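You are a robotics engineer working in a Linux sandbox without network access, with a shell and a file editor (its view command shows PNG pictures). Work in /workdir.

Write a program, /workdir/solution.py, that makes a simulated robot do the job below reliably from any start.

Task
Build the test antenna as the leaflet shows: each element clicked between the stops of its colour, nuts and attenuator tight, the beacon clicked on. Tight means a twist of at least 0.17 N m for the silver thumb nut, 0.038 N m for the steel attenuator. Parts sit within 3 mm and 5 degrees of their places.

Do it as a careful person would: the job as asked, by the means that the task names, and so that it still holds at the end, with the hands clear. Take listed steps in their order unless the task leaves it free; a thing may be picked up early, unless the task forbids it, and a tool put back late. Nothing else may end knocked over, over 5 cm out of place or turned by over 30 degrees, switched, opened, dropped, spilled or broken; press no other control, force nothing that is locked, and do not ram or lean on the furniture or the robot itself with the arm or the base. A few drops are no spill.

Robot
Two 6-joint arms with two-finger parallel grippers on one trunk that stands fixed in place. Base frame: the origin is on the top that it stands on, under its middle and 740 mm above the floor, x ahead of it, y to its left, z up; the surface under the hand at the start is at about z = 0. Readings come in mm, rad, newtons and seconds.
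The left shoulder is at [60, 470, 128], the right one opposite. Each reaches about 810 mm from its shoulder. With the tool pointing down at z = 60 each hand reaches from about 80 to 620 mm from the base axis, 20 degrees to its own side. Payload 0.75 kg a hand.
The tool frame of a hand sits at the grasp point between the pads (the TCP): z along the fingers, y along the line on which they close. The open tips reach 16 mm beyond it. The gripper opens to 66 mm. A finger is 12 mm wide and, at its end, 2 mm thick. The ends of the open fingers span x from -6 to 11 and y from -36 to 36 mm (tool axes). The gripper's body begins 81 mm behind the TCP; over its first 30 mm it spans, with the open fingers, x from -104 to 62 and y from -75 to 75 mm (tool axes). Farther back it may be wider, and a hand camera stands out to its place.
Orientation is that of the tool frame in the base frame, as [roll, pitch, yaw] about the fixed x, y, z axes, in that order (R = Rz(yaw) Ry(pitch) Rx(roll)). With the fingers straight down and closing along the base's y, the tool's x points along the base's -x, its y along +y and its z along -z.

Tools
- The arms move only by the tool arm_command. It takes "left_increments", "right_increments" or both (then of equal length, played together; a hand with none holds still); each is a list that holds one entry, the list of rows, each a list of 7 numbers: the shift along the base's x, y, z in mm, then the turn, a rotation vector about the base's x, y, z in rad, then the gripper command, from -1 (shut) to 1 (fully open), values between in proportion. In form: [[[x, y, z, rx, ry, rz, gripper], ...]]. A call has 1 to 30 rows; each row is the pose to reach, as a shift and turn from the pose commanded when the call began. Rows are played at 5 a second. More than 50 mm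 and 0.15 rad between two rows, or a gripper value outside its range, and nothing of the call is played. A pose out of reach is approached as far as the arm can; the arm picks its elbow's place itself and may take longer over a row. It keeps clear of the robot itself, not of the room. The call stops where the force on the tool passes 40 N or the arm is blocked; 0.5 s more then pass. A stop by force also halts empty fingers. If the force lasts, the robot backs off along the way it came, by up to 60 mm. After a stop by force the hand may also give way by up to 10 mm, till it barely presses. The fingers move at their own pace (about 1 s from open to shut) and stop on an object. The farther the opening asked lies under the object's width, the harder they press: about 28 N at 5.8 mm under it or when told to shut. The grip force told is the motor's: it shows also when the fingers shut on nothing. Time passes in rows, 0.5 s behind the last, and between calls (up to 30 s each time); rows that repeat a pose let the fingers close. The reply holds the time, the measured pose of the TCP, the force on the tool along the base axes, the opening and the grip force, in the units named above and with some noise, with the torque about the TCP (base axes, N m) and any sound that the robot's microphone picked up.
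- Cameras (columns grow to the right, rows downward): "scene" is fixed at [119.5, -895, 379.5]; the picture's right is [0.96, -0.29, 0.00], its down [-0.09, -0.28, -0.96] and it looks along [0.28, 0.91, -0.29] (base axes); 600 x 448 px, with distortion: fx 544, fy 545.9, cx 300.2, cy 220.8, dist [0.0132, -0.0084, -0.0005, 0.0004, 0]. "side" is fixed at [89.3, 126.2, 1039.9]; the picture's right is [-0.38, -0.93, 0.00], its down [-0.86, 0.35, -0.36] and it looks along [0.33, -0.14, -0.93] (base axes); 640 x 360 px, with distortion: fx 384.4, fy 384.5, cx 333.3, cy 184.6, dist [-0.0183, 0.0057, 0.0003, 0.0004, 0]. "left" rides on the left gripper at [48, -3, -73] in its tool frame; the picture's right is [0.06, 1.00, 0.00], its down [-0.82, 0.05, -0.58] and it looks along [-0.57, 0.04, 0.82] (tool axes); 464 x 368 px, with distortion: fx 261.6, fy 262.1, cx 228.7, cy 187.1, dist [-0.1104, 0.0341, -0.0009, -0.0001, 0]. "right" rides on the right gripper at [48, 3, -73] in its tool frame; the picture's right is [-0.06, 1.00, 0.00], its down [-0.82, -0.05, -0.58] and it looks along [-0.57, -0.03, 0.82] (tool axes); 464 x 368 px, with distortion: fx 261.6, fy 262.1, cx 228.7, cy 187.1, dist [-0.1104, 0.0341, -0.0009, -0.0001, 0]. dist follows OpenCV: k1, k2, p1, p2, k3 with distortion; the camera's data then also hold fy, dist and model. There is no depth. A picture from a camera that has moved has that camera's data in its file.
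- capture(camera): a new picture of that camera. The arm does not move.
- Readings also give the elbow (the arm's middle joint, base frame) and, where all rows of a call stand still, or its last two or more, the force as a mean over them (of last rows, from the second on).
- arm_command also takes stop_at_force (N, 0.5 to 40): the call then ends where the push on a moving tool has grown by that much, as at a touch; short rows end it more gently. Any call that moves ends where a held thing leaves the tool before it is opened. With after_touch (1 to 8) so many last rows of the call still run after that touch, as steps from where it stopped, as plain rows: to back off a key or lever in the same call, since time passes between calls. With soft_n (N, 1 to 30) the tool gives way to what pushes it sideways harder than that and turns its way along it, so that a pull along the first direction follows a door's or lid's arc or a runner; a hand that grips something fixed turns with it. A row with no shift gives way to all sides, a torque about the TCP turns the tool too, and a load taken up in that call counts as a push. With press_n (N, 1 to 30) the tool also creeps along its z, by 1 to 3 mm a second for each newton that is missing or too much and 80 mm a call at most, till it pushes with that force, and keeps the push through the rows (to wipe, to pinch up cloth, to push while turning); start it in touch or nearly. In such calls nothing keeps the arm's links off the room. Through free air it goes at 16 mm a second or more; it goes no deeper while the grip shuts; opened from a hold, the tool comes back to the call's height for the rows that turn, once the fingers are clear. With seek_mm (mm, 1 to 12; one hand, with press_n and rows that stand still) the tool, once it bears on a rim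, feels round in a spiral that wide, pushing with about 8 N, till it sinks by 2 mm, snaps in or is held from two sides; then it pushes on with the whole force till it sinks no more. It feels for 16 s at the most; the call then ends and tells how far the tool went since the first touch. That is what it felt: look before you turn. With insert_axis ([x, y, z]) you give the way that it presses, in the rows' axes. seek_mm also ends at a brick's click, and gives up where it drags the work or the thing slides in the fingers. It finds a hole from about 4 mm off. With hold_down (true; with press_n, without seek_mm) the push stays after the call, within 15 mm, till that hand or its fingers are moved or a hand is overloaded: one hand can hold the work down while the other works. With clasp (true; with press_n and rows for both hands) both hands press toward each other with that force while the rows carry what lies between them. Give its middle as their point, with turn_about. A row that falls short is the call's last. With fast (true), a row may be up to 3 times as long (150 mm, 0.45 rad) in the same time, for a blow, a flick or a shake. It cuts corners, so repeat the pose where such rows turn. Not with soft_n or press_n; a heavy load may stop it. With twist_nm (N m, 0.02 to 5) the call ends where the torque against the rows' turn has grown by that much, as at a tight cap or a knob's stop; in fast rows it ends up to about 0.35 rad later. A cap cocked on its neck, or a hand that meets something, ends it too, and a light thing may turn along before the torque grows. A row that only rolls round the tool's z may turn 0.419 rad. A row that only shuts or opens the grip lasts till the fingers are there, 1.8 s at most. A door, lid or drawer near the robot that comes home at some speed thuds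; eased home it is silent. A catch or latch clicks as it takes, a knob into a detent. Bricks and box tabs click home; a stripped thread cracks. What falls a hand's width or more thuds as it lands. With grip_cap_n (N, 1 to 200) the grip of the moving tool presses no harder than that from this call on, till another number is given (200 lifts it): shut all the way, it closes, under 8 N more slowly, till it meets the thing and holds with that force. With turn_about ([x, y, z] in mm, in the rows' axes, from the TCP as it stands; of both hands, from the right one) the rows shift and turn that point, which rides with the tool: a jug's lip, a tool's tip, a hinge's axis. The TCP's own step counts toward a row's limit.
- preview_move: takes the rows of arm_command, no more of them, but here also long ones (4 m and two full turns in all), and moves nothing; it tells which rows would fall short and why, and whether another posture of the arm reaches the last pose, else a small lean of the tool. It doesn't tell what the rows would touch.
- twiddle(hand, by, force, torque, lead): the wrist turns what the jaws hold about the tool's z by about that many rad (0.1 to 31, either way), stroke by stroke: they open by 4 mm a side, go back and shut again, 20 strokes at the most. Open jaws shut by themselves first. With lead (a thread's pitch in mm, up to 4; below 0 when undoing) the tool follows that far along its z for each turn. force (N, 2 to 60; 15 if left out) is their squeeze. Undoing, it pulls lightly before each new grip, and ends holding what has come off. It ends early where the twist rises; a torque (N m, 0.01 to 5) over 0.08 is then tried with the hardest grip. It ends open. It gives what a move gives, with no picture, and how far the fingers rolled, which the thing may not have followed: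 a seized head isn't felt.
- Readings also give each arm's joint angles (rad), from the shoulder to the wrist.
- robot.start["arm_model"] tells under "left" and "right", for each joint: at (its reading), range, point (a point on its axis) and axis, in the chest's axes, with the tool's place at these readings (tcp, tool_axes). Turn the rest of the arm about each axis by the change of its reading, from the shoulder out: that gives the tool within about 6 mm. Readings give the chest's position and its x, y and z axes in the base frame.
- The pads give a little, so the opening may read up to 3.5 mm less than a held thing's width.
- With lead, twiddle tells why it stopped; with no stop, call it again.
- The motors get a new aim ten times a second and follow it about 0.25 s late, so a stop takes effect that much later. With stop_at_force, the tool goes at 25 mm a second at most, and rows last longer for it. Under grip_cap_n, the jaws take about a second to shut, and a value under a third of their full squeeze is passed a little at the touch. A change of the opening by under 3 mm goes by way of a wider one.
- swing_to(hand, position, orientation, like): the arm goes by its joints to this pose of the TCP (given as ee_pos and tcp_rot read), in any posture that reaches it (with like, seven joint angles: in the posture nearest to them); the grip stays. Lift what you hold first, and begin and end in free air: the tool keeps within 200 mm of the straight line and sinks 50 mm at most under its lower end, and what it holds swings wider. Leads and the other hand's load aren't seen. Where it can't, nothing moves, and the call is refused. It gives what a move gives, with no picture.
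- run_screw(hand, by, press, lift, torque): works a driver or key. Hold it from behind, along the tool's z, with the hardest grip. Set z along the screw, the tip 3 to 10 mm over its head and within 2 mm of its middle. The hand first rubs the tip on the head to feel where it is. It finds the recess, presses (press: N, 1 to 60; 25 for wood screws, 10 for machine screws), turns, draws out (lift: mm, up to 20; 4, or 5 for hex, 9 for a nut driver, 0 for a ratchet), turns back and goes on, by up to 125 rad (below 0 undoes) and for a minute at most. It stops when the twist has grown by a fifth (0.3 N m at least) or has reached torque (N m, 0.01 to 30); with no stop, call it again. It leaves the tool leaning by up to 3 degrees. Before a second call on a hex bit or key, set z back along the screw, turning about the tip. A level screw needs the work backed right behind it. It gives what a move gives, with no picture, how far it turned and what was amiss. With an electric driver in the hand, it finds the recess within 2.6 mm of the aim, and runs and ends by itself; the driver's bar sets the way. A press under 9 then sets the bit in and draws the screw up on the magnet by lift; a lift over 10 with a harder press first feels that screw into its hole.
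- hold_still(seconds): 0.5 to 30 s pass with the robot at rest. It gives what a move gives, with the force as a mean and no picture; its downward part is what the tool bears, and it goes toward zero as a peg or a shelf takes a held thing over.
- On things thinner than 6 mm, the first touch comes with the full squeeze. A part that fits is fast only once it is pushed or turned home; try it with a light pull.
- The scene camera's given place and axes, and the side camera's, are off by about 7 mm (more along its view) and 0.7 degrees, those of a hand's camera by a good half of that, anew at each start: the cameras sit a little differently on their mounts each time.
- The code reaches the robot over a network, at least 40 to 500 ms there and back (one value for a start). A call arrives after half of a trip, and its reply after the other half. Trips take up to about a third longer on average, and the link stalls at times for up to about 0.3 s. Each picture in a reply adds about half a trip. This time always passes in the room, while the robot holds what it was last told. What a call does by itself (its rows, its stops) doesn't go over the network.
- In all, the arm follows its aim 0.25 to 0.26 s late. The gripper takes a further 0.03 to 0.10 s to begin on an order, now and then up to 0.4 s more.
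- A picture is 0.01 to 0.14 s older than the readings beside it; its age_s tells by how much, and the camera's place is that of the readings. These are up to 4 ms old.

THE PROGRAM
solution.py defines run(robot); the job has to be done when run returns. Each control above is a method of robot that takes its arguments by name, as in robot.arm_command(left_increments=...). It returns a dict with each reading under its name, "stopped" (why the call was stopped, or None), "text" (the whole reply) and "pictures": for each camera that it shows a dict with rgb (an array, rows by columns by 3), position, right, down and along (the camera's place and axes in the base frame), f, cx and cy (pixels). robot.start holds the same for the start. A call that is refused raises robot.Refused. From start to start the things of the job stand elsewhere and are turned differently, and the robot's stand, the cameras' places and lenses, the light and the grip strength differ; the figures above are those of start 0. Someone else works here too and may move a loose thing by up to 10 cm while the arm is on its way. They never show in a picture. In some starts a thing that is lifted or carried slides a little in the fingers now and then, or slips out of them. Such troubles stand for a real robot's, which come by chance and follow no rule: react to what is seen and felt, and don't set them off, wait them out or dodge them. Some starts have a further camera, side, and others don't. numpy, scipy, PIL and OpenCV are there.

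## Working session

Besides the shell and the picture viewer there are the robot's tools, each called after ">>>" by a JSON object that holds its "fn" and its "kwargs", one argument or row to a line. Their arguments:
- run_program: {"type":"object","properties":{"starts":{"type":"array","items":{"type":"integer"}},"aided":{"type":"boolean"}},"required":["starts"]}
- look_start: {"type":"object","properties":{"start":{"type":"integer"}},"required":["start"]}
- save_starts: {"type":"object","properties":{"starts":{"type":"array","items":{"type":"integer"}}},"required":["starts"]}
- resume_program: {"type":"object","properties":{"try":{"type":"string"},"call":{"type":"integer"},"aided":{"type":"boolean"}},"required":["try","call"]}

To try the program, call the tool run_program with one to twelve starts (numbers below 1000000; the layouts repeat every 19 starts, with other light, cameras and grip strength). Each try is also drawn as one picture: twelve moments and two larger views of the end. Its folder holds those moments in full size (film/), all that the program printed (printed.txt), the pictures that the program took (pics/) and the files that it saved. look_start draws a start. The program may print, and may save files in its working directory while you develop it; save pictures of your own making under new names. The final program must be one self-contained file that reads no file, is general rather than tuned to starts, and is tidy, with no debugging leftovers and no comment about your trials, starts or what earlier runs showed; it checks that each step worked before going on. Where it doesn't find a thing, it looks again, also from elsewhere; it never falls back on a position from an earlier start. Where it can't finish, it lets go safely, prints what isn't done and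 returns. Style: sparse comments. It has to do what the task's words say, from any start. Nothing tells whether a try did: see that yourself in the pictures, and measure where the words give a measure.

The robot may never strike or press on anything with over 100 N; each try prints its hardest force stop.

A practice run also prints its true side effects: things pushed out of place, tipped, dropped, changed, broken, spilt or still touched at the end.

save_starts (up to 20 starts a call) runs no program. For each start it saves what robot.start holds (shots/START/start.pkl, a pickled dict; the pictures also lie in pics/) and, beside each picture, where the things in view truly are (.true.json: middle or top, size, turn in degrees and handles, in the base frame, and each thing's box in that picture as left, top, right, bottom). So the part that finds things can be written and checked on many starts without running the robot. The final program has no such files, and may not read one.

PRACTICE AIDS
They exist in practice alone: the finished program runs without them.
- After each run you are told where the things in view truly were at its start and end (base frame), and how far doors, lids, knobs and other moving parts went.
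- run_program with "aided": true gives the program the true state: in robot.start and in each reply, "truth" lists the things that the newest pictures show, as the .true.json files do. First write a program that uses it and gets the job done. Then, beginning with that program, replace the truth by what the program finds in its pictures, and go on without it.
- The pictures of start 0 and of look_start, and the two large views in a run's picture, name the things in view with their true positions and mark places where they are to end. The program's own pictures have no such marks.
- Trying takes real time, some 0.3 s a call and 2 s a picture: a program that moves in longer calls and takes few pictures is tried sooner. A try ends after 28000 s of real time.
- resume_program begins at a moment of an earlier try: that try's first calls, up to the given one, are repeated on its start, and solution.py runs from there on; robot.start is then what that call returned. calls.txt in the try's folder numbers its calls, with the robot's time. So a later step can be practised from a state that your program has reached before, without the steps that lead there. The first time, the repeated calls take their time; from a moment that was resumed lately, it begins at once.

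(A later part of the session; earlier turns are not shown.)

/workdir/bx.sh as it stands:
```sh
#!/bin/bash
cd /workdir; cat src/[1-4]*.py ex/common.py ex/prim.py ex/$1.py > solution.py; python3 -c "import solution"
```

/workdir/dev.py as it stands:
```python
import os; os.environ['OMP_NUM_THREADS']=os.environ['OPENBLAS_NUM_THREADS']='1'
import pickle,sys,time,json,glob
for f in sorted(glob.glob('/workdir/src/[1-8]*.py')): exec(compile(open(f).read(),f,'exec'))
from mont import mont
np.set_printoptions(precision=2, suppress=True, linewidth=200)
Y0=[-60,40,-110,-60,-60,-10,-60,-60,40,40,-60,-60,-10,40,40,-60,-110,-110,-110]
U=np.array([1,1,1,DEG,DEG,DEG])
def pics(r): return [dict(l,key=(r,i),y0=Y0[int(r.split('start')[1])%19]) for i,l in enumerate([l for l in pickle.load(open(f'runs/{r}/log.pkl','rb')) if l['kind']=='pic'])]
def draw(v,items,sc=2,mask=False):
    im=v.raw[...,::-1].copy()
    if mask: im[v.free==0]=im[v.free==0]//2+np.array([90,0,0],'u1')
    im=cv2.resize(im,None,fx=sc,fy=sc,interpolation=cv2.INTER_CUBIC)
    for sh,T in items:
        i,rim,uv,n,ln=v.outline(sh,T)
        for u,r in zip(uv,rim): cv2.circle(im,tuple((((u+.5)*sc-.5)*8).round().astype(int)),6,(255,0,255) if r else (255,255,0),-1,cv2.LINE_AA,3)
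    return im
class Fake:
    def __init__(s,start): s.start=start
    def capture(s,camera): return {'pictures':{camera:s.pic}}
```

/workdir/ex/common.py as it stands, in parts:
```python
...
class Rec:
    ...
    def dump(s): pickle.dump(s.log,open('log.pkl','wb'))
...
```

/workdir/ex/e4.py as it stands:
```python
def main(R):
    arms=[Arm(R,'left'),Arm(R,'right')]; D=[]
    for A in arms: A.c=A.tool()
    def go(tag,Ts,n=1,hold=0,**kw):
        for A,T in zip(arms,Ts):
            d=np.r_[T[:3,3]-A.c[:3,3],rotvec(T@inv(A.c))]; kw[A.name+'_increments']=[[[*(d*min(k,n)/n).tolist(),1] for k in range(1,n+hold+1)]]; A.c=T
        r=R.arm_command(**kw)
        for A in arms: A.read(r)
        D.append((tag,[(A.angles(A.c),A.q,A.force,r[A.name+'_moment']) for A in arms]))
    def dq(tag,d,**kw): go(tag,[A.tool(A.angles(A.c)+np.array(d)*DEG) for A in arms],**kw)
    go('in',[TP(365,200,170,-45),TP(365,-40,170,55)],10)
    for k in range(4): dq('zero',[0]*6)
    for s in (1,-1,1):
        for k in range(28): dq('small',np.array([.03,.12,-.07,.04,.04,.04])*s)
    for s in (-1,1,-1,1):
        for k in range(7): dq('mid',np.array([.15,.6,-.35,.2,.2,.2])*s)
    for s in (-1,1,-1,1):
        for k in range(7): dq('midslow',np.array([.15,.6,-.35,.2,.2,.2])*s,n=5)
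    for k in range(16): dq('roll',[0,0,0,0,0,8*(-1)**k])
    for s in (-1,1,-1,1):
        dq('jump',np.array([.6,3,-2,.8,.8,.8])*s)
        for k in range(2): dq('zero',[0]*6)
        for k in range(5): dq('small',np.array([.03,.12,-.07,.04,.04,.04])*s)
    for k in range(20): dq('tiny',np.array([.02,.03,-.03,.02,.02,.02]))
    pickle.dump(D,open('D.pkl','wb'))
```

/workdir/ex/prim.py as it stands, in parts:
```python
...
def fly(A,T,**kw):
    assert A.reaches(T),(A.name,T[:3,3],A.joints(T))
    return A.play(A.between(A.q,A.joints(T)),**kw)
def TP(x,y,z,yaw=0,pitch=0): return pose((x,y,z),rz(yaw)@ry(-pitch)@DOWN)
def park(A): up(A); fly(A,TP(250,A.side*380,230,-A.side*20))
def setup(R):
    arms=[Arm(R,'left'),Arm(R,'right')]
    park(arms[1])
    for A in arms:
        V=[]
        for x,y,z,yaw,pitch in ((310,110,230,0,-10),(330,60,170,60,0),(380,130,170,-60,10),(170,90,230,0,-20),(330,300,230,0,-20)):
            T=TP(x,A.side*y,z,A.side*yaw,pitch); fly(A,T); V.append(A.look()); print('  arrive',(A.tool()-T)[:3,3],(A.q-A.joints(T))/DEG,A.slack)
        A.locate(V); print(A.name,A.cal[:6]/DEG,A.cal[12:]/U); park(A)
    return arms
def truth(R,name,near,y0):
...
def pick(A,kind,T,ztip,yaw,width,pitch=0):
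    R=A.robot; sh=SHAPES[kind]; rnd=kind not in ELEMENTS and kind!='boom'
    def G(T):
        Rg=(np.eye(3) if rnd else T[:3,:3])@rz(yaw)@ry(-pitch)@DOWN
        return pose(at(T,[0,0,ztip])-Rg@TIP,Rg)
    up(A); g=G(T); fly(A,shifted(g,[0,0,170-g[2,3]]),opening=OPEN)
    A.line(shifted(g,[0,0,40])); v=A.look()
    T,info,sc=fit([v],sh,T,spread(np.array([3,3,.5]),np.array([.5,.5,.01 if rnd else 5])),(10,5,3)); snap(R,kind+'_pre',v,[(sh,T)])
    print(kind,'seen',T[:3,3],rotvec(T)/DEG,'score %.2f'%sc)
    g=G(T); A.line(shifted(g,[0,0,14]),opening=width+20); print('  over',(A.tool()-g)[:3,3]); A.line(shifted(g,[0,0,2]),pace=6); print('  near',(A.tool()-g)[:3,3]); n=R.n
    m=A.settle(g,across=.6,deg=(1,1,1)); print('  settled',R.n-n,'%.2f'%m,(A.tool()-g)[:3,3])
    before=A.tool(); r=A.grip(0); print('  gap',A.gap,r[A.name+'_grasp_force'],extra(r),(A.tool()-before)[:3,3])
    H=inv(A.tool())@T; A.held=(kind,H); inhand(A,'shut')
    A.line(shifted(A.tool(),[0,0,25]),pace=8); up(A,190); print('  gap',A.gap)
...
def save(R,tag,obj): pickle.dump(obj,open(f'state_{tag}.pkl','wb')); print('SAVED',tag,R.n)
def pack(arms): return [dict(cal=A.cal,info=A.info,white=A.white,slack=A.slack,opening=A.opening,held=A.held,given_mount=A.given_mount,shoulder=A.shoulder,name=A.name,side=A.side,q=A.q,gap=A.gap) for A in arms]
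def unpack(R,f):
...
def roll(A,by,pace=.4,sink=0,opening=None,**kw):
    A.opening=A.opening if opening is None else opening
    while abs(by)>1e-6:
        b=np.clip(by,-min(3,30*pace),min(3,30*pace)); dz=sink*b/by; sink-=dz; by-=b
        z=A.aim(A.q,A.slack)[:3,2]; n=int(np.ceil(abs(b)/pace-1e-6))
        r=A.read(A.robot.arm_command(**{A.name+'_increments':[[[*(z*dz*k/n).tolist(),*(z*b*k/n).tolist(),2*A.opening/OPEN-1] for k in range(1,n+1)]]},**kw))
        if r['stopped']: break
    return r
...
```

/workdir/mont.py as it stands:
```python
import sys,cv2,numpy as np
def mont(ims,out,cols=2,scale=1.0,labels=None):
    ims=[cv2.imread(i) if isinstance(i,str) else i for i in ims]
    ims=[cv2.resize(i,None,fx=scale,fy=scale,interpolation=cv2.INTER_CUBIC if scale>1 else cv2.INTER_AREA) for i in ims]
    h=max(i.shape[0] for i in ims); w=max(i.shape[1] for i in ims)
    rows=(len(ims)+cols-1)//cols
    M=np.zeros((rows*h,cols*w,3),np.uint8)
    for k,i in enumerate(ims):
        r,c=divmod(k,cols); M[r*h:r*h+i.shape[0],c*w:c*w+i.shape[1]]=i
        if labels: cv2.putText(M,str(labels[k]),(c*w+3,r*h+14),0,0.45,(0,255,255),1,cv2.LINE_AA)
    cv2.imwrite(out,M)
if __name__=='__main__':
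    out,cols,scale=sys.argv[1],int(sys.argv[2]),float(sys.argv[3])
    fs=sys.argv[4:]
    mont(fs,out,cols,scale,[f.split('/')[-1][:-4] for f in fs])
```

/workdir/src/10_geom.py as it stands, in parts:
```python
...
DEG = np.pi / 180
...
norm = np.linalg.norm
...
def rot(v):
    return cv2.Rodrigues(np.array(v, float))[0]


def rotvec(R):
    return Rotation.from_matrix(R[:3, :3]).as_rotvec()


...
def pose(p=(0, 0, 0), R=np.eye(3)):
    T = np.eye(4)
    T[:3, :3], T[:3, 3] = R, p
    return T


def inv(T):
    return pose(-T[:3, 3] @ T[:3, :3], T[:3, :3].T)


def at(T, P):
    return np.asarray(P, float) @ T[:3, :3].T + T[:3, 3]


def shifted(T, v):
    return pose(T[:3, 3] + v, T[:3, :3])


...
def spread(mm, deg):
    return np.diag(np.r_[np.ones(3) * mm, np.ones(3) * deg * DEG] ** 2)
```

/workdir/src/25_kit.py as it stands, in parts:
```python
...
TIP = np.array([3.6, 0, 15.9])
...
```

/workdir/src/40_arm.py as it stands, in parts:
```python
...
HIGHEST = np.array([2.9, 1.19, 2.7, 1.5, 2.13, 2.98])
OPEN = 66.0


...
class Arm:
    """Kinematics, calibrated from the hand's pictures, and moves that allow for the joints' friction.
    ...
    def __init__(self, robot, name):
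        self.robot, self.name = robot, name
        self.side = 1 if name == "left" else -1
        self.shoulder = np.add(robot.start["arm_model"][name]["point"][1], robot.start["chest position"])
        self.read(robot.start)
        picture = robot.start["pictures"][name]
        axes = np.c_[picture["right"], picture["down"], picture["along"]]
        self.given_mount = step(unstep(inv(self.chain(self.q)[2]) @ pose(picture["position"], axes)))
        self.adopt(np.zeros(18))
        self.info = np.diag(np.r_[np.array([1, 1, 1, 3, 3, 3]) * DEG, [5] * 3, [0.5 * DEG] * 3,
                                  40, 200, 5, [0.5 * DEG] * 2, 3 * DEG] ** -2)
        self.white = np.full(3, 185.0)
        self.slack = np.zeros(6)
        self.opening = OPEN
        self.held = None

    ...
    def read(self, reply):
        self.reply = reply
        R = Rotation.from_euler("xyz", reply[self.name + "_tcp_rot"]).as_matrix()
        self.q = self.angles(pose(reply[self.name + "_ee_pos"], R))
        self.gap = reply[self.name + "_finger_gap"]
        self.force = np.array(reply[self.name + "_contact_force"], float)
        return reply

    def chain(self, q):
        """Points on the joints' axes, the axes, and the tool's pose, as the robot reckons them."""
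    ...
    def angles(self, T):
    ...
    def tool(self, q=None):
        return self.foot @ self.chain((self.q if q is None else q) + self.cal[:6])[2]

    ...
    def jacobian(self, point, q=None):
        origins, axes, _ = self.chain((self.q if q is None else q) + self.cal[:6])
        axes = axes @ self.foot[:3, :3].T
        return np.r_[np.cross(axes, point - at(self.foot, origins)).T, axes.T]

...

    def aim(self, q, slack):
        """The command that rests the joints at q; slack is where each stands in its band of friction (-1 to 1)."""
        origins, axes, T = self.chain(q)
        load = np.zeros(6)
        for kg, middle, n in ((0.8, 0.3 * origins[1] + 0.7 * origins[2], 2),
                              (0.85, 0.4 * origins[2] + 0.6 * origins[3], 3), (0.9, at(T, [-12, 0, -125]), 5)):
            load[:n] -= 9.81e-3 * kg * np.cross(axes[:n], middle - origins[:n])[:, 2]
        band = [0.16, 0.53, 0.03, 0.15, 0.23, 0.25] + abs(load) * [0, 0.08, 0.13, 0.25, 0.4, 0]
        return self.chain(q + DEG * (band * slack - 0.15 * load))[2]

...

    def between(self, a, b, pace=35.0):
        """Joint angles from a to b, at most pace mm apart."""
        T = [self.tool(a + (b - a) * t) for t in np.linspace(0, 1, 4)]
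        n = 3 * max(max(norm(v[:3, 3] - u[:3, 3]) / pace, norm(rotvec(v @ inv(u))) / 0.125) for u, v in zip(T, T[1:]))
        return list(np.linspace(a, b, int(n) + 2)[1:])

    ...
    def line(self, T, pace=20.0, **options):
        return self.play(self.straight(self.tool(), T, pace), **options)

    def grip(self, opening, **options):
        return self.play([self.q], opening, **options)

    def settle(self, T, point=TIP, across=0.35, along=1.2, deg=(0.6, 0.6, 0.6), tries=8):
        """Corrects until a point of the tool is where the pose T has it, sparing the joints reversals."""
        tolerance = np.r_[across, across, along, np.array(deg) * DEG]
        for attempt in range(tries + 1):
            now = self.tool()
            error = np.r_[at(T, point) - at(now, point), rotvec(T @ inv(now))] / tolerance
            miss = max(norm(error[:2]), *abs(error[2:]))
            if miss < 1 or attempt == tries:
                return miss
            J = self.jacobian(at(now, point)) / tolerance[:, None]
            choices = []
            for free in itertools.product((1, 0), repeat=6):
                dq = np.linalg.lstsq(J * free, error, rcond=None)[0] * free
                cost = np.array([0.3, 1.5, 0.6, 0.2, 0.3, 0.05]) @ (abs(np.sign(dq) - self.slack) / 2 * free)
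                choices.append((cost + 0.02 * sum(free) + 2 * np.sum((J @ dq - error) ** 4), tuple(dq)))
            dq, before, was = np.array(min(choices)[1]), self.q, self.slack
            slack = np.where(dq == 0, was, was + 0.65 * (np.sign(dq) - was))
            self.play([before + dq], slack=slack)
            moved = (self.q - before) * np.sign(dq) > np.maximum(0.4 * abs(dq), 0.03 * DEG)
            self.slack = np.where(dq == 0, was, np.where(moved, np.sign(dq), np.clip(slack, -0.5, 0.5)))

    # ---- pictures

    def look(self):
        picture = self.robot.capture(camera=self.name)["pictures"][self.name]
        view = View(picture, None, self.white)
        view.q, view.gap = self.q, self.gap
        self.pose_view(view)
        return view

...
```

View /workdir/v/a.png

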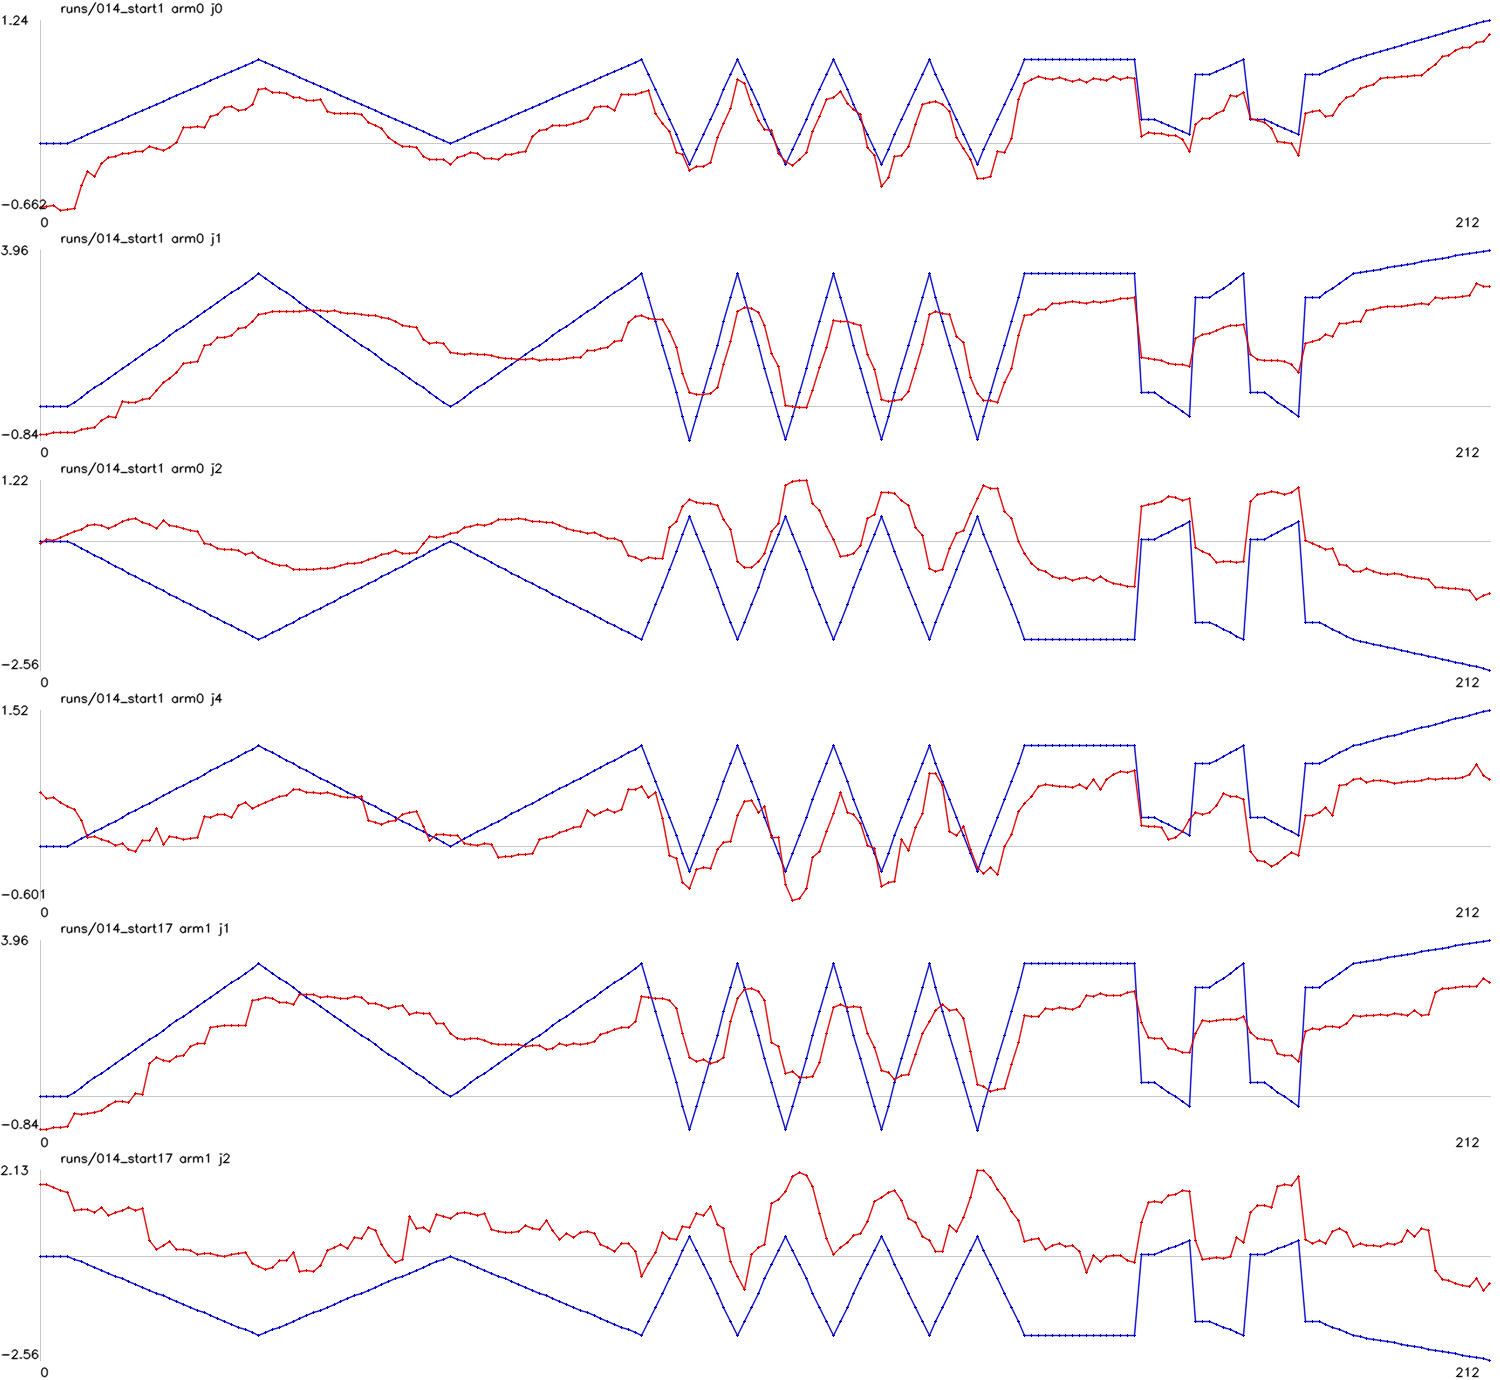

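```bash
cd /workdir; python3 - <<'E'
s=open('src/40_arm.py').read()
a=s.index("    def aim(self, q, slack):"); b=s.index("    def between(")
s=s[:a]+'''    def lag(self, q):
        """The middle and half width of the band within which a command leaves each joint at rest."""
        origins, axes, T = self.chain(q)
        load = np.zeros(6)
        for kg, middle, n in ((0.8, 0.3 * origins[1] + 0.7 * origins[2], 2),
                              (0.85, 0.4 * origins[2] + 0.6 * origins[3], 3), (0.9, at(T, [-12, 0, -125]), 5)):
            load[:n] -= 9.81e-3 * kg * np.cross(axes[:n], middle - origins[:n])[:, 2]
        band = DEG * ([0.16, 0.53, 0.03, 0.15, 0.23, 0.25] + abs(load) * [0, 0.08, 0.13, 0.25, 0.4, 0])
        return self.trim[:, 0] - 0.15 * DEG * load, np.clip(band + self.trim[:, 1], 0.3 * band, 2 * band)

    def aim(self, q, push):
        middle, band = self.lag(q)
        return self.chain(q + middle + band * push)[2]

    def restart(self):
        self.command = self.chain(self.q)[2]
        self.trim[:, 0] = 0
        self.doubt = np.diag([9, 0.5]) * JITTER[:, None, None] ** 2

    def learn(self, before, push):
        moved = self.q - before
        far = min(abs(moved[:5]).max(), 0.5)
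        way = np.where(abs(push) == 1, push, np.sign(moved) * (abs(moved) > 0.08 * DEG) * (far < 0.1))
        middle, band = self.lag(self.q)
        miss = self.angles(self.command) - self.q - middle - way * (band - JITTER * (abs(moved) < 0.03 * DEG))
        self.doubt += np.diag([0.05 + 8 * far, 0.01 + 0.5 * far]) * JITTER[:, None, None] ** 2
        for j in np.flatnonzero(way):
            h = np.array([1, way[j]])
            gain = self.doubt[j] @ h / (h @ self.doubt[j] @ h + JITTER[j] ** 2 * (1 + 10 * far))
            self.trim[j] += gain * miss[j]
            self.doubt[j] -= np.outer(gain, h @ self.doubt[j])

    def play(self, path, opening=None, push=None, touching=False, **options):
        """Plays joint angles row by row, until the end or a stop. Idle joints are left to their friction."""
        self.opening = self.opening if opening is None else opening
        grip = float(np.clip(2 * self.opening / OPEN - 1, -1, 1))
        before, q, way, aim, rows = self.q, self.q, np.zeros(6), self.command, []
        stride = 3 if options.get("fast") else 1
        for goal in path:
            way = np.clip(way + (goal - q) / (0.1 * DEG), -1, 1) if push is None else push
            new = self.aim(goal, way)
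            shift, turn = new[:3, 3] - aim[:3, 3], rotvec(new @ inv(aim))
            n = int(max(norm(shift) / 49, norm(turn) / 0.145) / stride) + 1
            rows += [pose(aim[:3, 3] + shift * k / n, rot(turn * k / n) @ aim[:3, :3]) for k in range(1, n + 1)]
            q, aim = goal, new
        while rows:
            steps = []
            while rows and len(steps) < 30 and (not steps or norm(steps[-1][3:6]) < 2.65):
                T = rows.pop(0)
                steps.append(np.r_[T[:3, 3] - self.command[:3, 3], rotvec(T @ inv(self.command)), grip].tolist())
            self.read(self.robot.arm_command(**{self.name + "_increments": [steps]}, **options))
            self.command = T
            if self.reply["stopped"]:
                self.restart()
                return self.reply
        if not touching:
            self.learn(before, way)
        return self.reply

'''+s[b:]
a=s.index("    def grip("); b=s.index("    # ---- pictures")
s=s[:a]+'''    def grip(self, opening, **options):
        return self.play([self.q], opening, touching=True, **options)

    def sink(self, mm, pace=2.0, **options):
        """Lowers the tool by the shoulder alone, which keeps its place sideways."""
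        dq = SHOULDER * mm / -self.jacobian(at(self.tool(), TIP))[2, 1]
        path = np.linspace(self.q, self.q + dq, int(abs(mm) / pace) + 2)[1:]
        return self.play(path, push=np.sign(dq), touching=True, **options)

    def settle(self, T, point=TIP, mm=(0.3, 0.3, 1.2), deg=(1, 1, 1), tries=10, **options):
        """Corrects until a point of the tool is where the pose T has it, with as few joints as will do."""
        tolerance = np.r_[mm, np.array(deg) * DEG]
        for attempt in range(tries + 1):
            now = self.tool()
            error = np.r_[at(T, point) - at(now, point), rotvec(T @ inv(now))] / tolerance
            if abs(error).max() < 1 or attempt == tries:
                return abs(error).max()
            J = self.jacobian(at(now, point)) / tolerance[:, None]
            choices = []
            for free in list(itertools.product((1, 0), repeat=6))[:-1]:
                dq = np.linalg.lstsq(J * free, error, rcond=None)[0] * free
                choices.append((norm(J * free * JITTER) + np.sum((1.5 * (J @ dq - error)) ** 4), tuple(dq)))
            dq = np.array(min(choices)[1])
            self.play([self.q + dq], push=np.sign(dq), **options)

'''+s[b:]
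s=s.replace("        self.slack = np.zeros(6)\n","        self.trim = np.zeros((6, 2))\n        self.restart()\n        self.command = self.aim(self.q, 0.3 * SHOULDER)\n")
s=s.replace("OPEN = 66.0\n","JITTER = np.array([0.06, 0.14, 0.22, 0.09, 0.13, 0.09]) * DEG\nSHOULDER, ROLL = np.eye(6)[[1, 5]]\nOPEN = 66.0\n")
open('src/40_arm.py','w').write(s)
s=open('ex/prim.py').read()
s=s.replace(",A.slack)\n        A.locate",")\n        A.locate").replace("slack=A.slack,","trim=A.trim,doubt=A.doubt,command=A.command,").replace("across=.6,deg=(1,1,1)","mm=(.6,.6,1.2)").replace("z=A.aim(A.q,A.slack)[:3,2]","z=A.command[:3,2]")
open('ex/prim.py','w').write(s)
E
cat > ex/e5.py <<'E'
def main(R):
    arms=[Arm(R,'left'),Arm(R,'right')]; D=[]; rng=np.random.default_rng(0); print([A.command[:3,3] for A in arms])
    park(arms[1]); A=arms[0]
    for k in range(16):
        T=TP(365,rng.uniform(-30,220),150,rng.uniform(-90,30))
        fly(A,shifted(T,[0,0,40])); A.line(shifted(T,[0,0,15])); e0=at(A.tool(),TIP)-at(T,TIP); A.line(T,pace=5); e1=at(A.tool(),TIP)-at(T,TIP); n=R.n; H=[]
        for i in range(10):
            q=A.q; c=A.angles(A.command); m=A.settle(T,tries=1); H.append((q,A.q,c,A.angles(A.command),at(A.tool(),TIP)-at(T,TIP),rotvec(A.tool()@inv(T))/DEG,A.trim/DEG))
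            if m<1: break
        e2=at(A.tool(),TIP)-at(T,TIP); n=R.n-n
        A.sink(5); e3=at(A.tool(),TIP)-at(T,TIP); D.append(H)
        print(e0,e1,n,e2,e3-e2,A.trim[:,1]/DEG)
    pickle.dump(D,open('D.pkl','wb'))
E
./bx.sh e5
```

```text
(no output)
```

>>> {"fn": "run_program", "kwargs": {
  "starts": [17],
  "aided": true
}}

```text
start 17: the program ran to its end; ended at 16 s after 15 calls; force stops 0; side effects: none; picture: runs/015_start17/film.png
truly, at the start (base frame, mm): aluminium boom middle [273.0, -110.0, 24.0], turned -90.0 degrees; black post middle [116.0, -3.0, 23.0], turned -67.0 degrees; cream bush middle [231.0, 128.0, 14.0], turned 38.0 degrees; black post middle [463.0, -230.0, 31.0], turned -47.0 degrees; cream bush middle [394.0, -350.0, 14.0], turned 0.0 degrees; silver thumb nut middle [295.0, 126.0, 15.0], turned -90.0 degrees; silver thumb nut middle [305.0, -340.0, 16.0], turned 56.0 degrees; black reflector middle [463.0, -397.0, 24.0], turned -171.0 degrees; white dipole middle [549.0, 211.0, 20.0], turned 44.0 degrees; brown director middle [436.0, -288.0, 24.0], turned 28.0 degrees; red director middle [473.0, -36.0, 24.0], turned 5.0 degrees; orange director middle [219.0, -419.0, 19.0], turned -107.0 degrees; yellow director middle [457.0, 40.0, 24.0], turned 96.0 degrees; green director middle [526.0, -449.0, 16.0], turned 118.0 degrees; blue director middle [343.0, 179.0, 24.0], turned 95.0 degrees; purple director middle [192.0, -62.0, 16.0], turned 58.0 degrees
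truly, at the end (base frame, mm): aluminium boom middle [273.0, -110.0, 24.0], turned -90.0 degrees; black post middle [116.0, -3.0, 23.0], turned -67.0 degrees; cream bush middle [231.0, 128.0, 14.0], turned 38.0 degrees; black post middle [463.0, -230.0, 31.0], turned -47.0 degrees; cream bush middle [394.0, -350.0, 14.0], turned 0.0 degrees; silver thumb nut middle [295.0, 126.0, 15.0], turned -90.0 degrees; silver thumb nut middle [305.0, -340.0, 16.0], turned 56.0 degrees; black reflector middle [463.0, -397.0, 24.0], turned -171.0 degrees; white dipole middle [549.0, 211.0, 20.0], turned 44.0 degrees; brown director middle [436.0, -288.0, 24.0], turned 28.0 degrees; red director middle [473.0, -36.0, 24.0], turned 5.0 degrees; orange director middle [219.0, -419.0, 19.0], turned -107.0 degrees; yellow director middle [457.0, 40.0, 24.0], turned 96.0 degrees; green director middle [526.0, -449.0, 16.0], turned 118.0 degrees; blue director middle [343.0, 179.0, 24.0], turned 95.0 degrees; purple director middle [192.0, -62.0, 16.0], turned 58.0 degrees
[array([334.56, 117.73, 277.29]), array([ 298.56, -191.34,  305.21])]
[ 0.75 -0.84 16.38] [ 0.23  0.5  -1.31] 10 [-0.14 -0.08  2.25] [ 0.   -0.01 -3.27] [-0.   -0.09 -0.44 -0.01 -0.2   0.  ]
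Traceback (most recent call last):
  File "solution.py", line 810, in run
    try: main(R)
         ~~~~^^^
  File "solution.py", line 828, in main
    fly(A,shifted(T,[0,0,40])); A.line(shifted(T,[0,0,15])); e0=at(A.tool(),TIP)-at(T,TIP); A.line(T,pace=5); e1=at(A.tool(),TIP)-at(T,TIP); n=R.n; H=[]
    ~~~^^^^^^^^^^^^^^^^^^^^^^^
  File "solution.py", line 748, in fly
    assert A.reaches(T),(A.name,T[:3,3],A.joints(T))
           ~~~~~~~~~^^^
AssertionError: ('left', array([365.  , -19.76, 190.  ]), array([ 1.01,  0.95,  0.2 , -0.  ,  2.  , -0.52]))
```

```bash
cd /workdir; python3 - <<'E'
s=open('src/40_arm.py').read()
a=s.index("    def restart(self):"); b=s.index("    def play(")
s=s[:a]+'''    def restart(self, mm=2.0):
        self.command = self.chain(self.q)[2]
        self.doubt[12:] = self.doubt[:, 12:] = 0
        self.doubt[12:, 12:] = spread(mm, mm / 4)

    def learn(self, before, push):
        """A Kalman update of the bands and of the commanded pose, from where the joints came to rest."""
        moved = self.q - before
        far = min(abs(moved[:5]).max(), 0.5)
        way = np.where(abs(push) == 1, push, np.sign(moved) * (abs(moved) > 0.08 * DEG) * (far < 0.1))
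        middle, band = self.lag(self.q)
        rest = self.q + middle + way * (band - JITTER * (abs(moved) < 0.03 * DEG))
        T = self.chain(rest)[2]
        back = np.linalg.pinv(self.jacobian(self.tool(rest)[:3, 3], rest))
        miss = back @ np.r_[self.command[:3, 3] - T[:3, 3], rotvec(self.command @ inv(T))]
        self.doubt += np.diag(np.r_[(0.02 + 2 * far) * JITTER ** 2, 0.1 * far * JITTER ** 2, np.zeros(6)])
        H, i = np.c_[np.eye(6), np.diag(way), back], way != 0
        noise = (back @ spread(0.6, 0.1) @ back.T + np.diag(0.3 * JITTER ** 2)) * (1 + 20 * far)
        gain = self.doubt @ H[i].T @ np.linalg.inv((H @ self.doubt @ H.T + noise)[i][:, i])
        x = gain @ miss[i]
        self.doubt -= gain @ H[i] @ self.doubt
        self.trim += x[:12]
        self.command = pose(self.command[:3, 3] - x[12:15], rot(-x[15:]) @ self.command[:3, :3])

'''+s[b:]
s=s.replace("self.trim[:, 0] - 0.15","self.trim[:6] - 0.15").replace("self.trim[:, 1], 0.3 * band, 2 * band","self.trim[6:], 0.5 * band, 2 * band")
s=s.replace("        self.trim = np.zeros((6, 2))\n        self.restart()\n","        self.trim = np.zeros(12)\n        self.doubt = np.diag(np.tile(JITTER, 3) ** 2 / 2)\n        self.restart(8.0)\n")
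open('src/40_arm.py','w').write(s)
E
sed -i 's/rng.uniform(-30,220),150/rng.uniform(25,220),150/; s/A.trim\[:,1\]\/DEG/A.trim\/DEG/' ex/e5.py; ./bx.sh e5
```

```text
(no output)
```

>>> {"fn": "run_program", "kwargs": {
  "starts": [17],
  "aided": true
}}

```text
start 17: the program ran to its end; ended at 159 s after 148 calls; force stops 0; side effects: none; picture: runs/016_start17/film.png
truly, at the start (base frame, mm): aluminium boom middle [273.0, -110.0, 24.0], turned -90.0 degrees; black post middle [116.0, -3.0, 23.0], turned -67.0 degrees; cream bush middle [231.0, 128.0, 14.0], turned 38.0 degrees; black post middle [463.0, -230.0, 31.0], turned -47.0 degrees; cream bush middle [394.0, -350.0, 14.0], turned 0.0 degrees; silver thumb nut middle [295.0, 126.0, 15.0], turned -90.0 degrees; silver thumb nut middle [305.0, -340.0, 16.0], turned 56.0 degrees; black reflector middle [463.0, -397.0, 24.0], turned -171.0 degrees; white dipole middle [549.0, 211.0, 20.0], turned 44.0 degrees; brown director middle [436.0, -288.0, 24.0], turned 28.0 degrees; red director middle [473.0, -36.0, 24.0], turned 5.0 degrees; orange director middle [219.0, -419.0, 19.0], turned -107.0 degrees; yellow director middle [457.0, 40.0, 24.0], turned 96.0 degrees; green director middle [526.0, -449.0, 16.0], turned 118.0 degrees; blue director middle [343.0, 179.0, 24.0], turned 95.0 degrees; purple director middle [192.0, -62.0, 16.0], turned 58.0 degrees
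truly, at the end (base frame, mm): aluminium boom middle [273.0, -110.0, 24.0], turned -90.0 degrees; black post middle [116.0, -3.0, 23.0], turned -67.0 degrees; cream bush middle [231.0, 128.0, 14.0], turned 38.0 degrees; black post middle [463.0, -230.0, 31.0], turned -47.0 degrees; cream bush middle [394.0, -350.0, 14.0], turned 0.0 degrees; silver thumb nut middle [295.0, 126.0, 15.0], turned -90.0 degrees; silver thumb nut middle [305.0, -340.0, 16.0], turned 56.0 degrees; black reflector middle [463.0, -397.0, 24.0], turned -171.0 degrees; white dipole middle [549.0, 211.0, 20.0], turned 44.0 degrees; brown director middle [436.0, -288.0, 24.0], turned 28.0 degrees; red director middle [473.0, -36.0, 24.0], turned 5.0 degrees; orange director middle [219.0, -419.0, 19.0], turned -107.0 degrees; yellow director middle [457.0, 40.0, 24.0], turned 96.0 degrees; green director middle [526.0, -449.0, 16.0], turned 118.0 degrees; blue director middle [343.0, 179.0, 24.0], turned 95.0 degrees; purple director middle [192.0, -62.0, 16.0], turned 58.0 degrees
21])]
[ 1.04 -0.01 14.68] [-0.24 -0.1  -1.69] 5 [ 0.29 -0.05 -0.7 ] [-0.63  0.32 -5.16] [ 0.    0.02  0.09  0.01  0.01  0.   -0.    0.06 -0.3  -0.04 -0.07 -0.01]
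[-0.91  1.67 14.91] [-0.92  0.38  0.99] 10 [-0.79 -0.26 -0.09] [-0.22  0.35 -4.86] [-0.07 -0.04 -0.    0.13  0.04 -0.03 -0.01 -0.13 -0.16 -0.01 -0.12 -0.  ]
[-0.98 -0.14 16.5 ] [ 0.01 -0.72  0.9 ] 1 [ 0.07  0.09 -0.69] [-0.47 -0.14 -5.17] [-0.04  0.05 -0.27  0.02  0.07 -0.08 -0.01 -0.13 -0.17 -0.01 -0.12 -0.01]
[-1.5  -0.23 16.5 ] [-0.37 -0.98  0.09] 1 [ 0.08  0.26 -0.22] [-0.11 -0.17 -4.47] [-0.06  0.18 -0.27 -0.    0.1  -0.15 -0.02 -0.12 -0.17 -0.01 -0.13 -0.03]
[ 0.44 -0.27 15.72] [0.39 0.12 0.41] 10 [ 0.05  0.08 -0.79] [ 0.32  0.32 -3.89] [-0.01  0.16 -0.11 -0.19  0.16 -0.06 -0.02 -0.12 -0.21  0.01 -0.14 -0.07]
[-0.52 -0.13 15.41] [ 0.47 -0.59 -0.3 ] 9 [-0.24  0.29 -0.48] [ 0.05 -0.21 -2.28] [-0.07  0.3  -0.02  0.13  0.34 -0.1  -0.   -0.3  -0.21  0.04 -0.12 -0.08]
[ 0.19  0.22 15.9 ] [-0.64  0.71  2.3 ] 2 [-0.27  0.01  0.5 ] [ 0.22 -0.43 -4.18] [-0.08  0.34 -0.12  0.11  0.25 -0.09 -0.   -0.25 -0.17  0.02 -0.1  -0.08]
[-0.02 -1.14 15.51] [-0.51 -0.09  1.1 ] 3 [ 0.13 -0.08 -1.19] [ 0.08 -0.28 -4.56] [-0.05  0.14 -0.13  0.15  0.17 -0.13 -0.02 -0.23 -0.23  0.   -0.09 -0.08]
[ 0.06 -0.68 17.68] [ 0.7  -1.31  2.2 ] 10 [-0.08 -0.55  0.33] [-0.42 -0.48 -4.06] [-0.15 -0.01 -0.13  0.21  0.12 -0.23 -0.01 -0.17 -0.26 -0.01 -0.1  -0.1 ]
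[ 0.39 -0.81 17.48] [ 0.49 -1.35  1.29] 4 [-0.22  0.24 -0.27] [ 0.32  0.11 -4.27] [-0.11  0.1   0.32  0.14  0.11 -0.23 -0.01 -0.17 -0.29 -0.01 -0.08 -0.1 ]
[ 0.18  0.74 12.81] [ 0.45  0.88 -2.57] 7 [-0.05 -0.06 -0.93] [ 0.09 -0.2  -2.9 ] [-0.1   0.07  0.09  0.19  0.15 -0.13 -0.01 -0.16 -0.39 -0.01 -0.17 -0.08]
[-1.21 -0.11 15.7 ] [-0.42  0.76 -2.87] 10 [-0.43  0.25 -0.59] [ 0.54 -0.3  -2.88] [-0.16 -0.26  0.55  0.15 -0.19 -0.13 -0.01 -0.12 -0.43 -0.02 -0.16 -0.1 ]
[-0.05 -0.45 16.59] [-0.47  0.83  0.3 ] 8 [0.08 0.01 0.54] [ 0.69 -0.41 -4.37] [-0.16 -0.13  0.18  0.28 -0.01 -0.13 -0.01 -0.07 -0.46 -0.02 -0.14 -0.12]
[ 0.42  1.21 16.5 ] [-0.13  0.14  1.21] 1 [-0.28 -0.22  0.01] [ 0.18 -0.4  -4.58] [-0.12 -0.12  0.26  0.27 -0.1  -0.19  0.01 -0.05 -0.46 -0.02 -0.13 -0.13]
[-0.63  0.08 16.68] [-0.62 -0.76  0.4 ] 2 [ 0.14 -0.11 -0.11] [ 0.26 -0.19 -5.26] [-0.2   0.03  0.16  0.26 -0.01 -0.14  0.02 -0.04 -0.45 -0.04 -0.13 -0.14]
[ 0.53 -0.51 15.99] [ 0.09 -0.04 -0.1 ] 0 [ 0.09 -0.04 -0.1 ] [ 0.33 -0.09 -3.47] [-0.21 -0.01  0.19  0.28  0.04 -0.19  0.02 -0.03 -0.44 -0.04 -0.12 -0.13]
```

```bash
cd /workdir; python3 - <<'E'
from dev import *
D=pickle.load(open('runs/016_start17/D.pkl','rb'))
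for k in (1,4,8):
    print(k)
    for q0,q1,c0,c1,e,r,t in D[k]: print(' lag',(c1-q0)/DEG,'moved',(q1-q0)/DEG,'e',e,r)
E
```

```text
1
 lag [-0.04 -0.01 -0.36 -0.23 -0.58  0.01] moved [ 0.05 -0.02  0.71 -0.12 -0.83  0.04] e [-0.47 -0.24 -2.51] [-0.17 -0.1  -0.08]
 lag [-0.03 -3.07 -0.48 -0.23 -0.08  0.01] moved [-0.01 -0.23  0.48 -0.16 -0.41 -0.02] e [ 0.1   0.25 -2.81] [-0.22 -0.33 -0.08]
 lag [-0.02 -3.17 -0.66  0.17  0.08  0.  ] moved [-0.01 -0.45 -0.07  0.04  0.13 -0.  ] e [-0.15  0.46  1.67] [-0.56 -0.51 -0.08]
 lag [ 0.07  0.02 -0.6   0.02 -0.28  0.48] moved [ 0.12 -0.04  0.17 -0.11 -0.61  0.52] e [ 0.22 -1.34  1.15] [-0.88 -0.87  0.33]
 lag [-0.07  0.87 -2.54 -0.19  1.96 -0.65] moved [-0.03  1.11 -1.69 -0.28  1.76 -0.35] e [ 0.82  0.08 -0.29] [ 0.24 -0.43  0.03]
 lag [-0.05 -1.46 -0.78  0.32  0.32 -0.08] moved [-0.01  0.1  -0.21  0.    0.32 -0.01] e [ 0.58  0.52 -0.07] [ 0.41 -0.31  0.03]
 lag [-0.07 -1.78 -0.75  0.43  0.06 -0.08] moved [-0.02 -0.05  0.14  0.14 -0.21 -0.01] e [ 0.47  0.08 -0.39] [ 0.24 -0.25  0.03]
 lag [-0.07 -1.75 -0.82  0.34  0.11  0.16] moved [ 0.    0.   -0.02 -0.    0.02 -0.  ] e [ 0.47  0.08 -0.29] [ 0.24 -0.25  0.03]
 lag [-0.06 -1.75 -0.82  0.37  0.1   0.22] moved [ 0.01  0.03 -0.07 -0.    0.04  0.01] e [ 0.47 -0.02 -0.19] [ 0.24 -0.25  0.03]
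 lag [-0.07 -1.8  -0.68  0.41  0.29 -0.03] moved [ 0.02 -0.13  0.22  0.26 -0.06  0.04] e [-0.79 -0.26 -0.09] [ 0.12 -0.03  0.03]
4
 lag [-0.03 -1.   -0.87  0.15  0.14 -0.53] moved [ 0.05  0.04  0.02  0.12  0.11 -0.31] e [-0.57 -0.04  0.02] [-0.19  0.23 -0.29]
 lag [-0.02 -1.02 -0.84 -0.38 -0.13  0.43] moved [-0.02 -0.03  0.01 -0.23 -0.19  0.41] e [0.62 0.13 0.2 ] [-0.19 -0.08  0.11]
 lag [-0.03 -1.01 -0.86  0.22  0.3  -0.11] moved [-0.   -0.04  0.02  0.33 -0.05  0.01] e [-0.23 -0.74  0.42] [-0.46  0.12  0.17]
 lag [-0.03 -1.01 -0.86 -0.43  0.35 -0.1 ] moved [ 0.   -0.03  0.05 -0.02  0.04  0.06] e [-0.43 -0.43  0.42] [-0.41  0.14  0.23]
 lag [-0.02 -1.   -0.86 -0.48  0.14 -0.51] moved [-0.    0.05 -0.1  -0.02  0.1  -0.34] e [-0.35 -0.4   0.52] [-0.35  0.17 -0.12]
 lag [-0.02 -1.02 -0.71 -0.5   0.12 -0.08] moved [-0.02 -0.03  0.02  0.02 -0.05 -0.08] e [-0.24 -0.41  0.62] [-0.4   0.14 -0.17]
 lag [-0.01 -1.02 -0.71 -0.53  0.12 -0.07] moved [ 0.   -0.   -0.02 -0.    0.02  0.  ] e [-0.24 -0.41  0.72] [-0.4   0.14 -0.17]
 lag [-0.01  0.08 -0.71 -0.56  0.12 -0.07] moved [ 0.03  0.02 -0.02 -0.38 -0.14 -0.04] e [ 1.06 -0.06  0.59] [-0.25 -0.23 -0.29]
 lag [-0.01  0.13 -0.74  0.14  0.48  0.39] moved [-0.03  0.17 -0.03  0.11  0.22  0.36] e [ 0.48  0.27 -0.59] [-0.07  0.1   0.11]
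 lag [-0.01 -1.01 -0.73  0.1   0.16 -0.49] moved [ 0.03 -0.01  0.06  0.06 -0.03 -0.38] e [ 0.05  0.08 -0.79] [-0.1   0.15 -0.29]
8
 lag [-0.07  0.27 -0.6  -0.15  0.72 -0.16] moved [-0.01  0.41  0.12 -0.25  0.63 -0.08] e [-0.78  1.36 -1.23] [ 0.99  0.68 -0.11]
 lag [-0.08 -2.01 -0.78  0.46 -0.52 -0.17] moved [ 0.01  0.1  -0.11  0.28 -0.08  0.07] e [-0.92 -0.02 -1.43] [0.73 0.8  0.01]
 lag [-0.07 -2.1  -0.7  -0.18 -0.36 -0.16] moved [-0.   -0.06  0.07 -0.31 -0.39 -0.06] e [ 0.72  0.08 -1.36] [ 0.69  0.31 -0.11]
 lag [-0.08 -2.13 -0.69  0.45  0.31 -0.16] moved [ 0.03 -0.09 -0.01 -0.02  0.05  0.03] e [ 0.53  0.07 -0.67] [ 0.66  0.26 -0.11]
 lag [-0.08 -2.06 -0.69  0.47  0.3  -0.16] moved [-0.02 -0.05 -0.    0.11  0.02 -0.05] e [ 0.32 -0.06 -0.27] [ 0.56  0.31 -0.11]
 lag [-0.08 -1.06 -0.69  0.21  0.33  0.23] moved [ 0.07  0.02 -0.07  0.04  0.16  0.18] e [-0.31 -0.35 -0.06] [0.61 0.41 0.01]
 lag [-0.28 -1.06 -0.69  0.2   0.07 -0.15] moved [ 0.02 -0.07  0.1  -0.03 -0.14  0.25] e [-0.29 -0.38 -0.07] [0.56 0.31 0.24]
 lag [-0.28 -1.04 -0.76  0.2   0.1  -0.71] moved [ 0.    0.02 -0.06 -0.    0.05 -0.23] e [-0.19 -0.47  0.13] [0.56 0.31 0.01]
 lag [-0.31 -1.04 -0.76  0.21  0.1  -0.51] moved [ 0.   -0.   -0.01 -0.    0.02 -0.17] e [-0.18 -0.45  0.23] [ 0.56  0.31 -0.16]
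 lag [-0.34 -1.04 -0.76  0.21  0.1  -0.22] moved [ 0.    0.02 -0.05  0.    0.03  0.  ] e [-0.08 -0.55  0.33] [ 0.56  0.31 -0.16]
```

```bash
cd /workdir; cat runs/009_start2/printed.txt | cut -c1-200 | head -14
```

```text
unreachable [350. 150. 360.] None
.02 mean [ 0.09 -0.03  0.07] sd step [0.09 0.1  0.22] sd [0.42 0.1 ] rot [0.   0.03 0.03] t 0.9
unreachable [350. 150. 360.] None
.2 mean [ 0.06 -0.03 -0.29] sd step [0.2  0.15 0.76] sd [0.36 0.24] rot [0.08 0.08 0.03] t 0.9
unreachable [350. 150. 360.] None
1 mean [ 0.23 -0.21 -1.46] sd step [0.29 0.36 1.8 ] sd [1.37 1.56] rot [0.17 0.13 0.03] t 0.9
unreachable [350. 150. 360.] None
4 mean [ 0.19 -0.28 -4.71] sd step [0.81 0.83 1.9 ] sd [1.13 1.31] rot [0.16 0.14 0.04] t 0.9
unreachable [350. 150. 360.] None
4/8 mean [ 0.22 -0.21 -4.61] sd step [0.75 0.7  2.21] sd [1.29 1.22] rot [0.19 0.17 0.07] t 2.3
unreachable [350. 150. 360.] None
4/25 mean [ 0.26 -0.34 -5.48] sd step [0.96 1.11 3.47] sd [0.99 1.14] rot [0.09 0.11 0.04] t 5.7
unreachable [350. 150. 360.] None
4 saf mean [ 0.16 -0.18 -4.8 ] sd step [0.87 0.96 2.28] sd [0.92 1.04] rot [0.18 0.15 0.05] t 0.9
```

```bash
cd /workdir; python3 - <<'E'
s=open('src/40_arm.py').read()
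a=s.index("            choices = []\n"); b=s.index("    # ---- pictures")
s=s[:a]+'''            middle, band = self.lag(self.q)
            was, choices = (self.angles(self.command) - self.q - middle) / band, []
            for free in list(itertools.product((1, 0), repeat=6))[:-1]:
                dq = np.linalg.lstsq(J * free, error, rcond=None)[0] * free
                push = np.where(dq == 0, was, np.sign(dq) * np.clip(np.sign(dq) * was, 0.8, 2))
                stir = abs(dq + (push - was) * band) @ [500, 500, 400, 215, 215, 60]
                choices.append((stir + 0.1 * sum(free) + 8 * np.sum((J @ dq - error) ** 4), *dq, *push))
            dq, push = np.reshape(min(choices)[1:], (2, 6))
            self.play([self.q + dq], push=push, **options)

'''+s[b:]
s=s.replace("        way = np.where(abs(push) == 1, push, np.sign(moved) * (abs(moved) > 0.08 * DEG) * (far < 0.1))\n","        way = np.sign(push) * (abs(push) > 0.75) * (abs(moved) > 0.1 * DEG)\n")
s=s.replace("way * (band - JITTER * (abs(moved) < 0.03 * DEG))","way * band")
s=s.replace("        return self.play(path, push=np.sign(dq), touching=True, **options)","        middle, band = self.lag(self.q)\n        was = (self.angles(self.command) - self.q - middle) / band\n        return self.play(path, push=np.where(dq == 0, was * KEEP, np.sign(dq)), touching=True, **options)")
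open('src/40_arm.py','w').write(s)
s=open('ex/e5.py').read()
s=s.replace("        A.sink(5);","        globals()['KEEP']=k%2; A.sink(5);").replace(",A.trim/DEG)\n    pickle",",A.trim[6:]/DEG)\n    pickle").replace('range(16)','range(20)')
open('ex/e5.py','w').write(s)
E
./bx.sh e5
```

```text
(no output)
```

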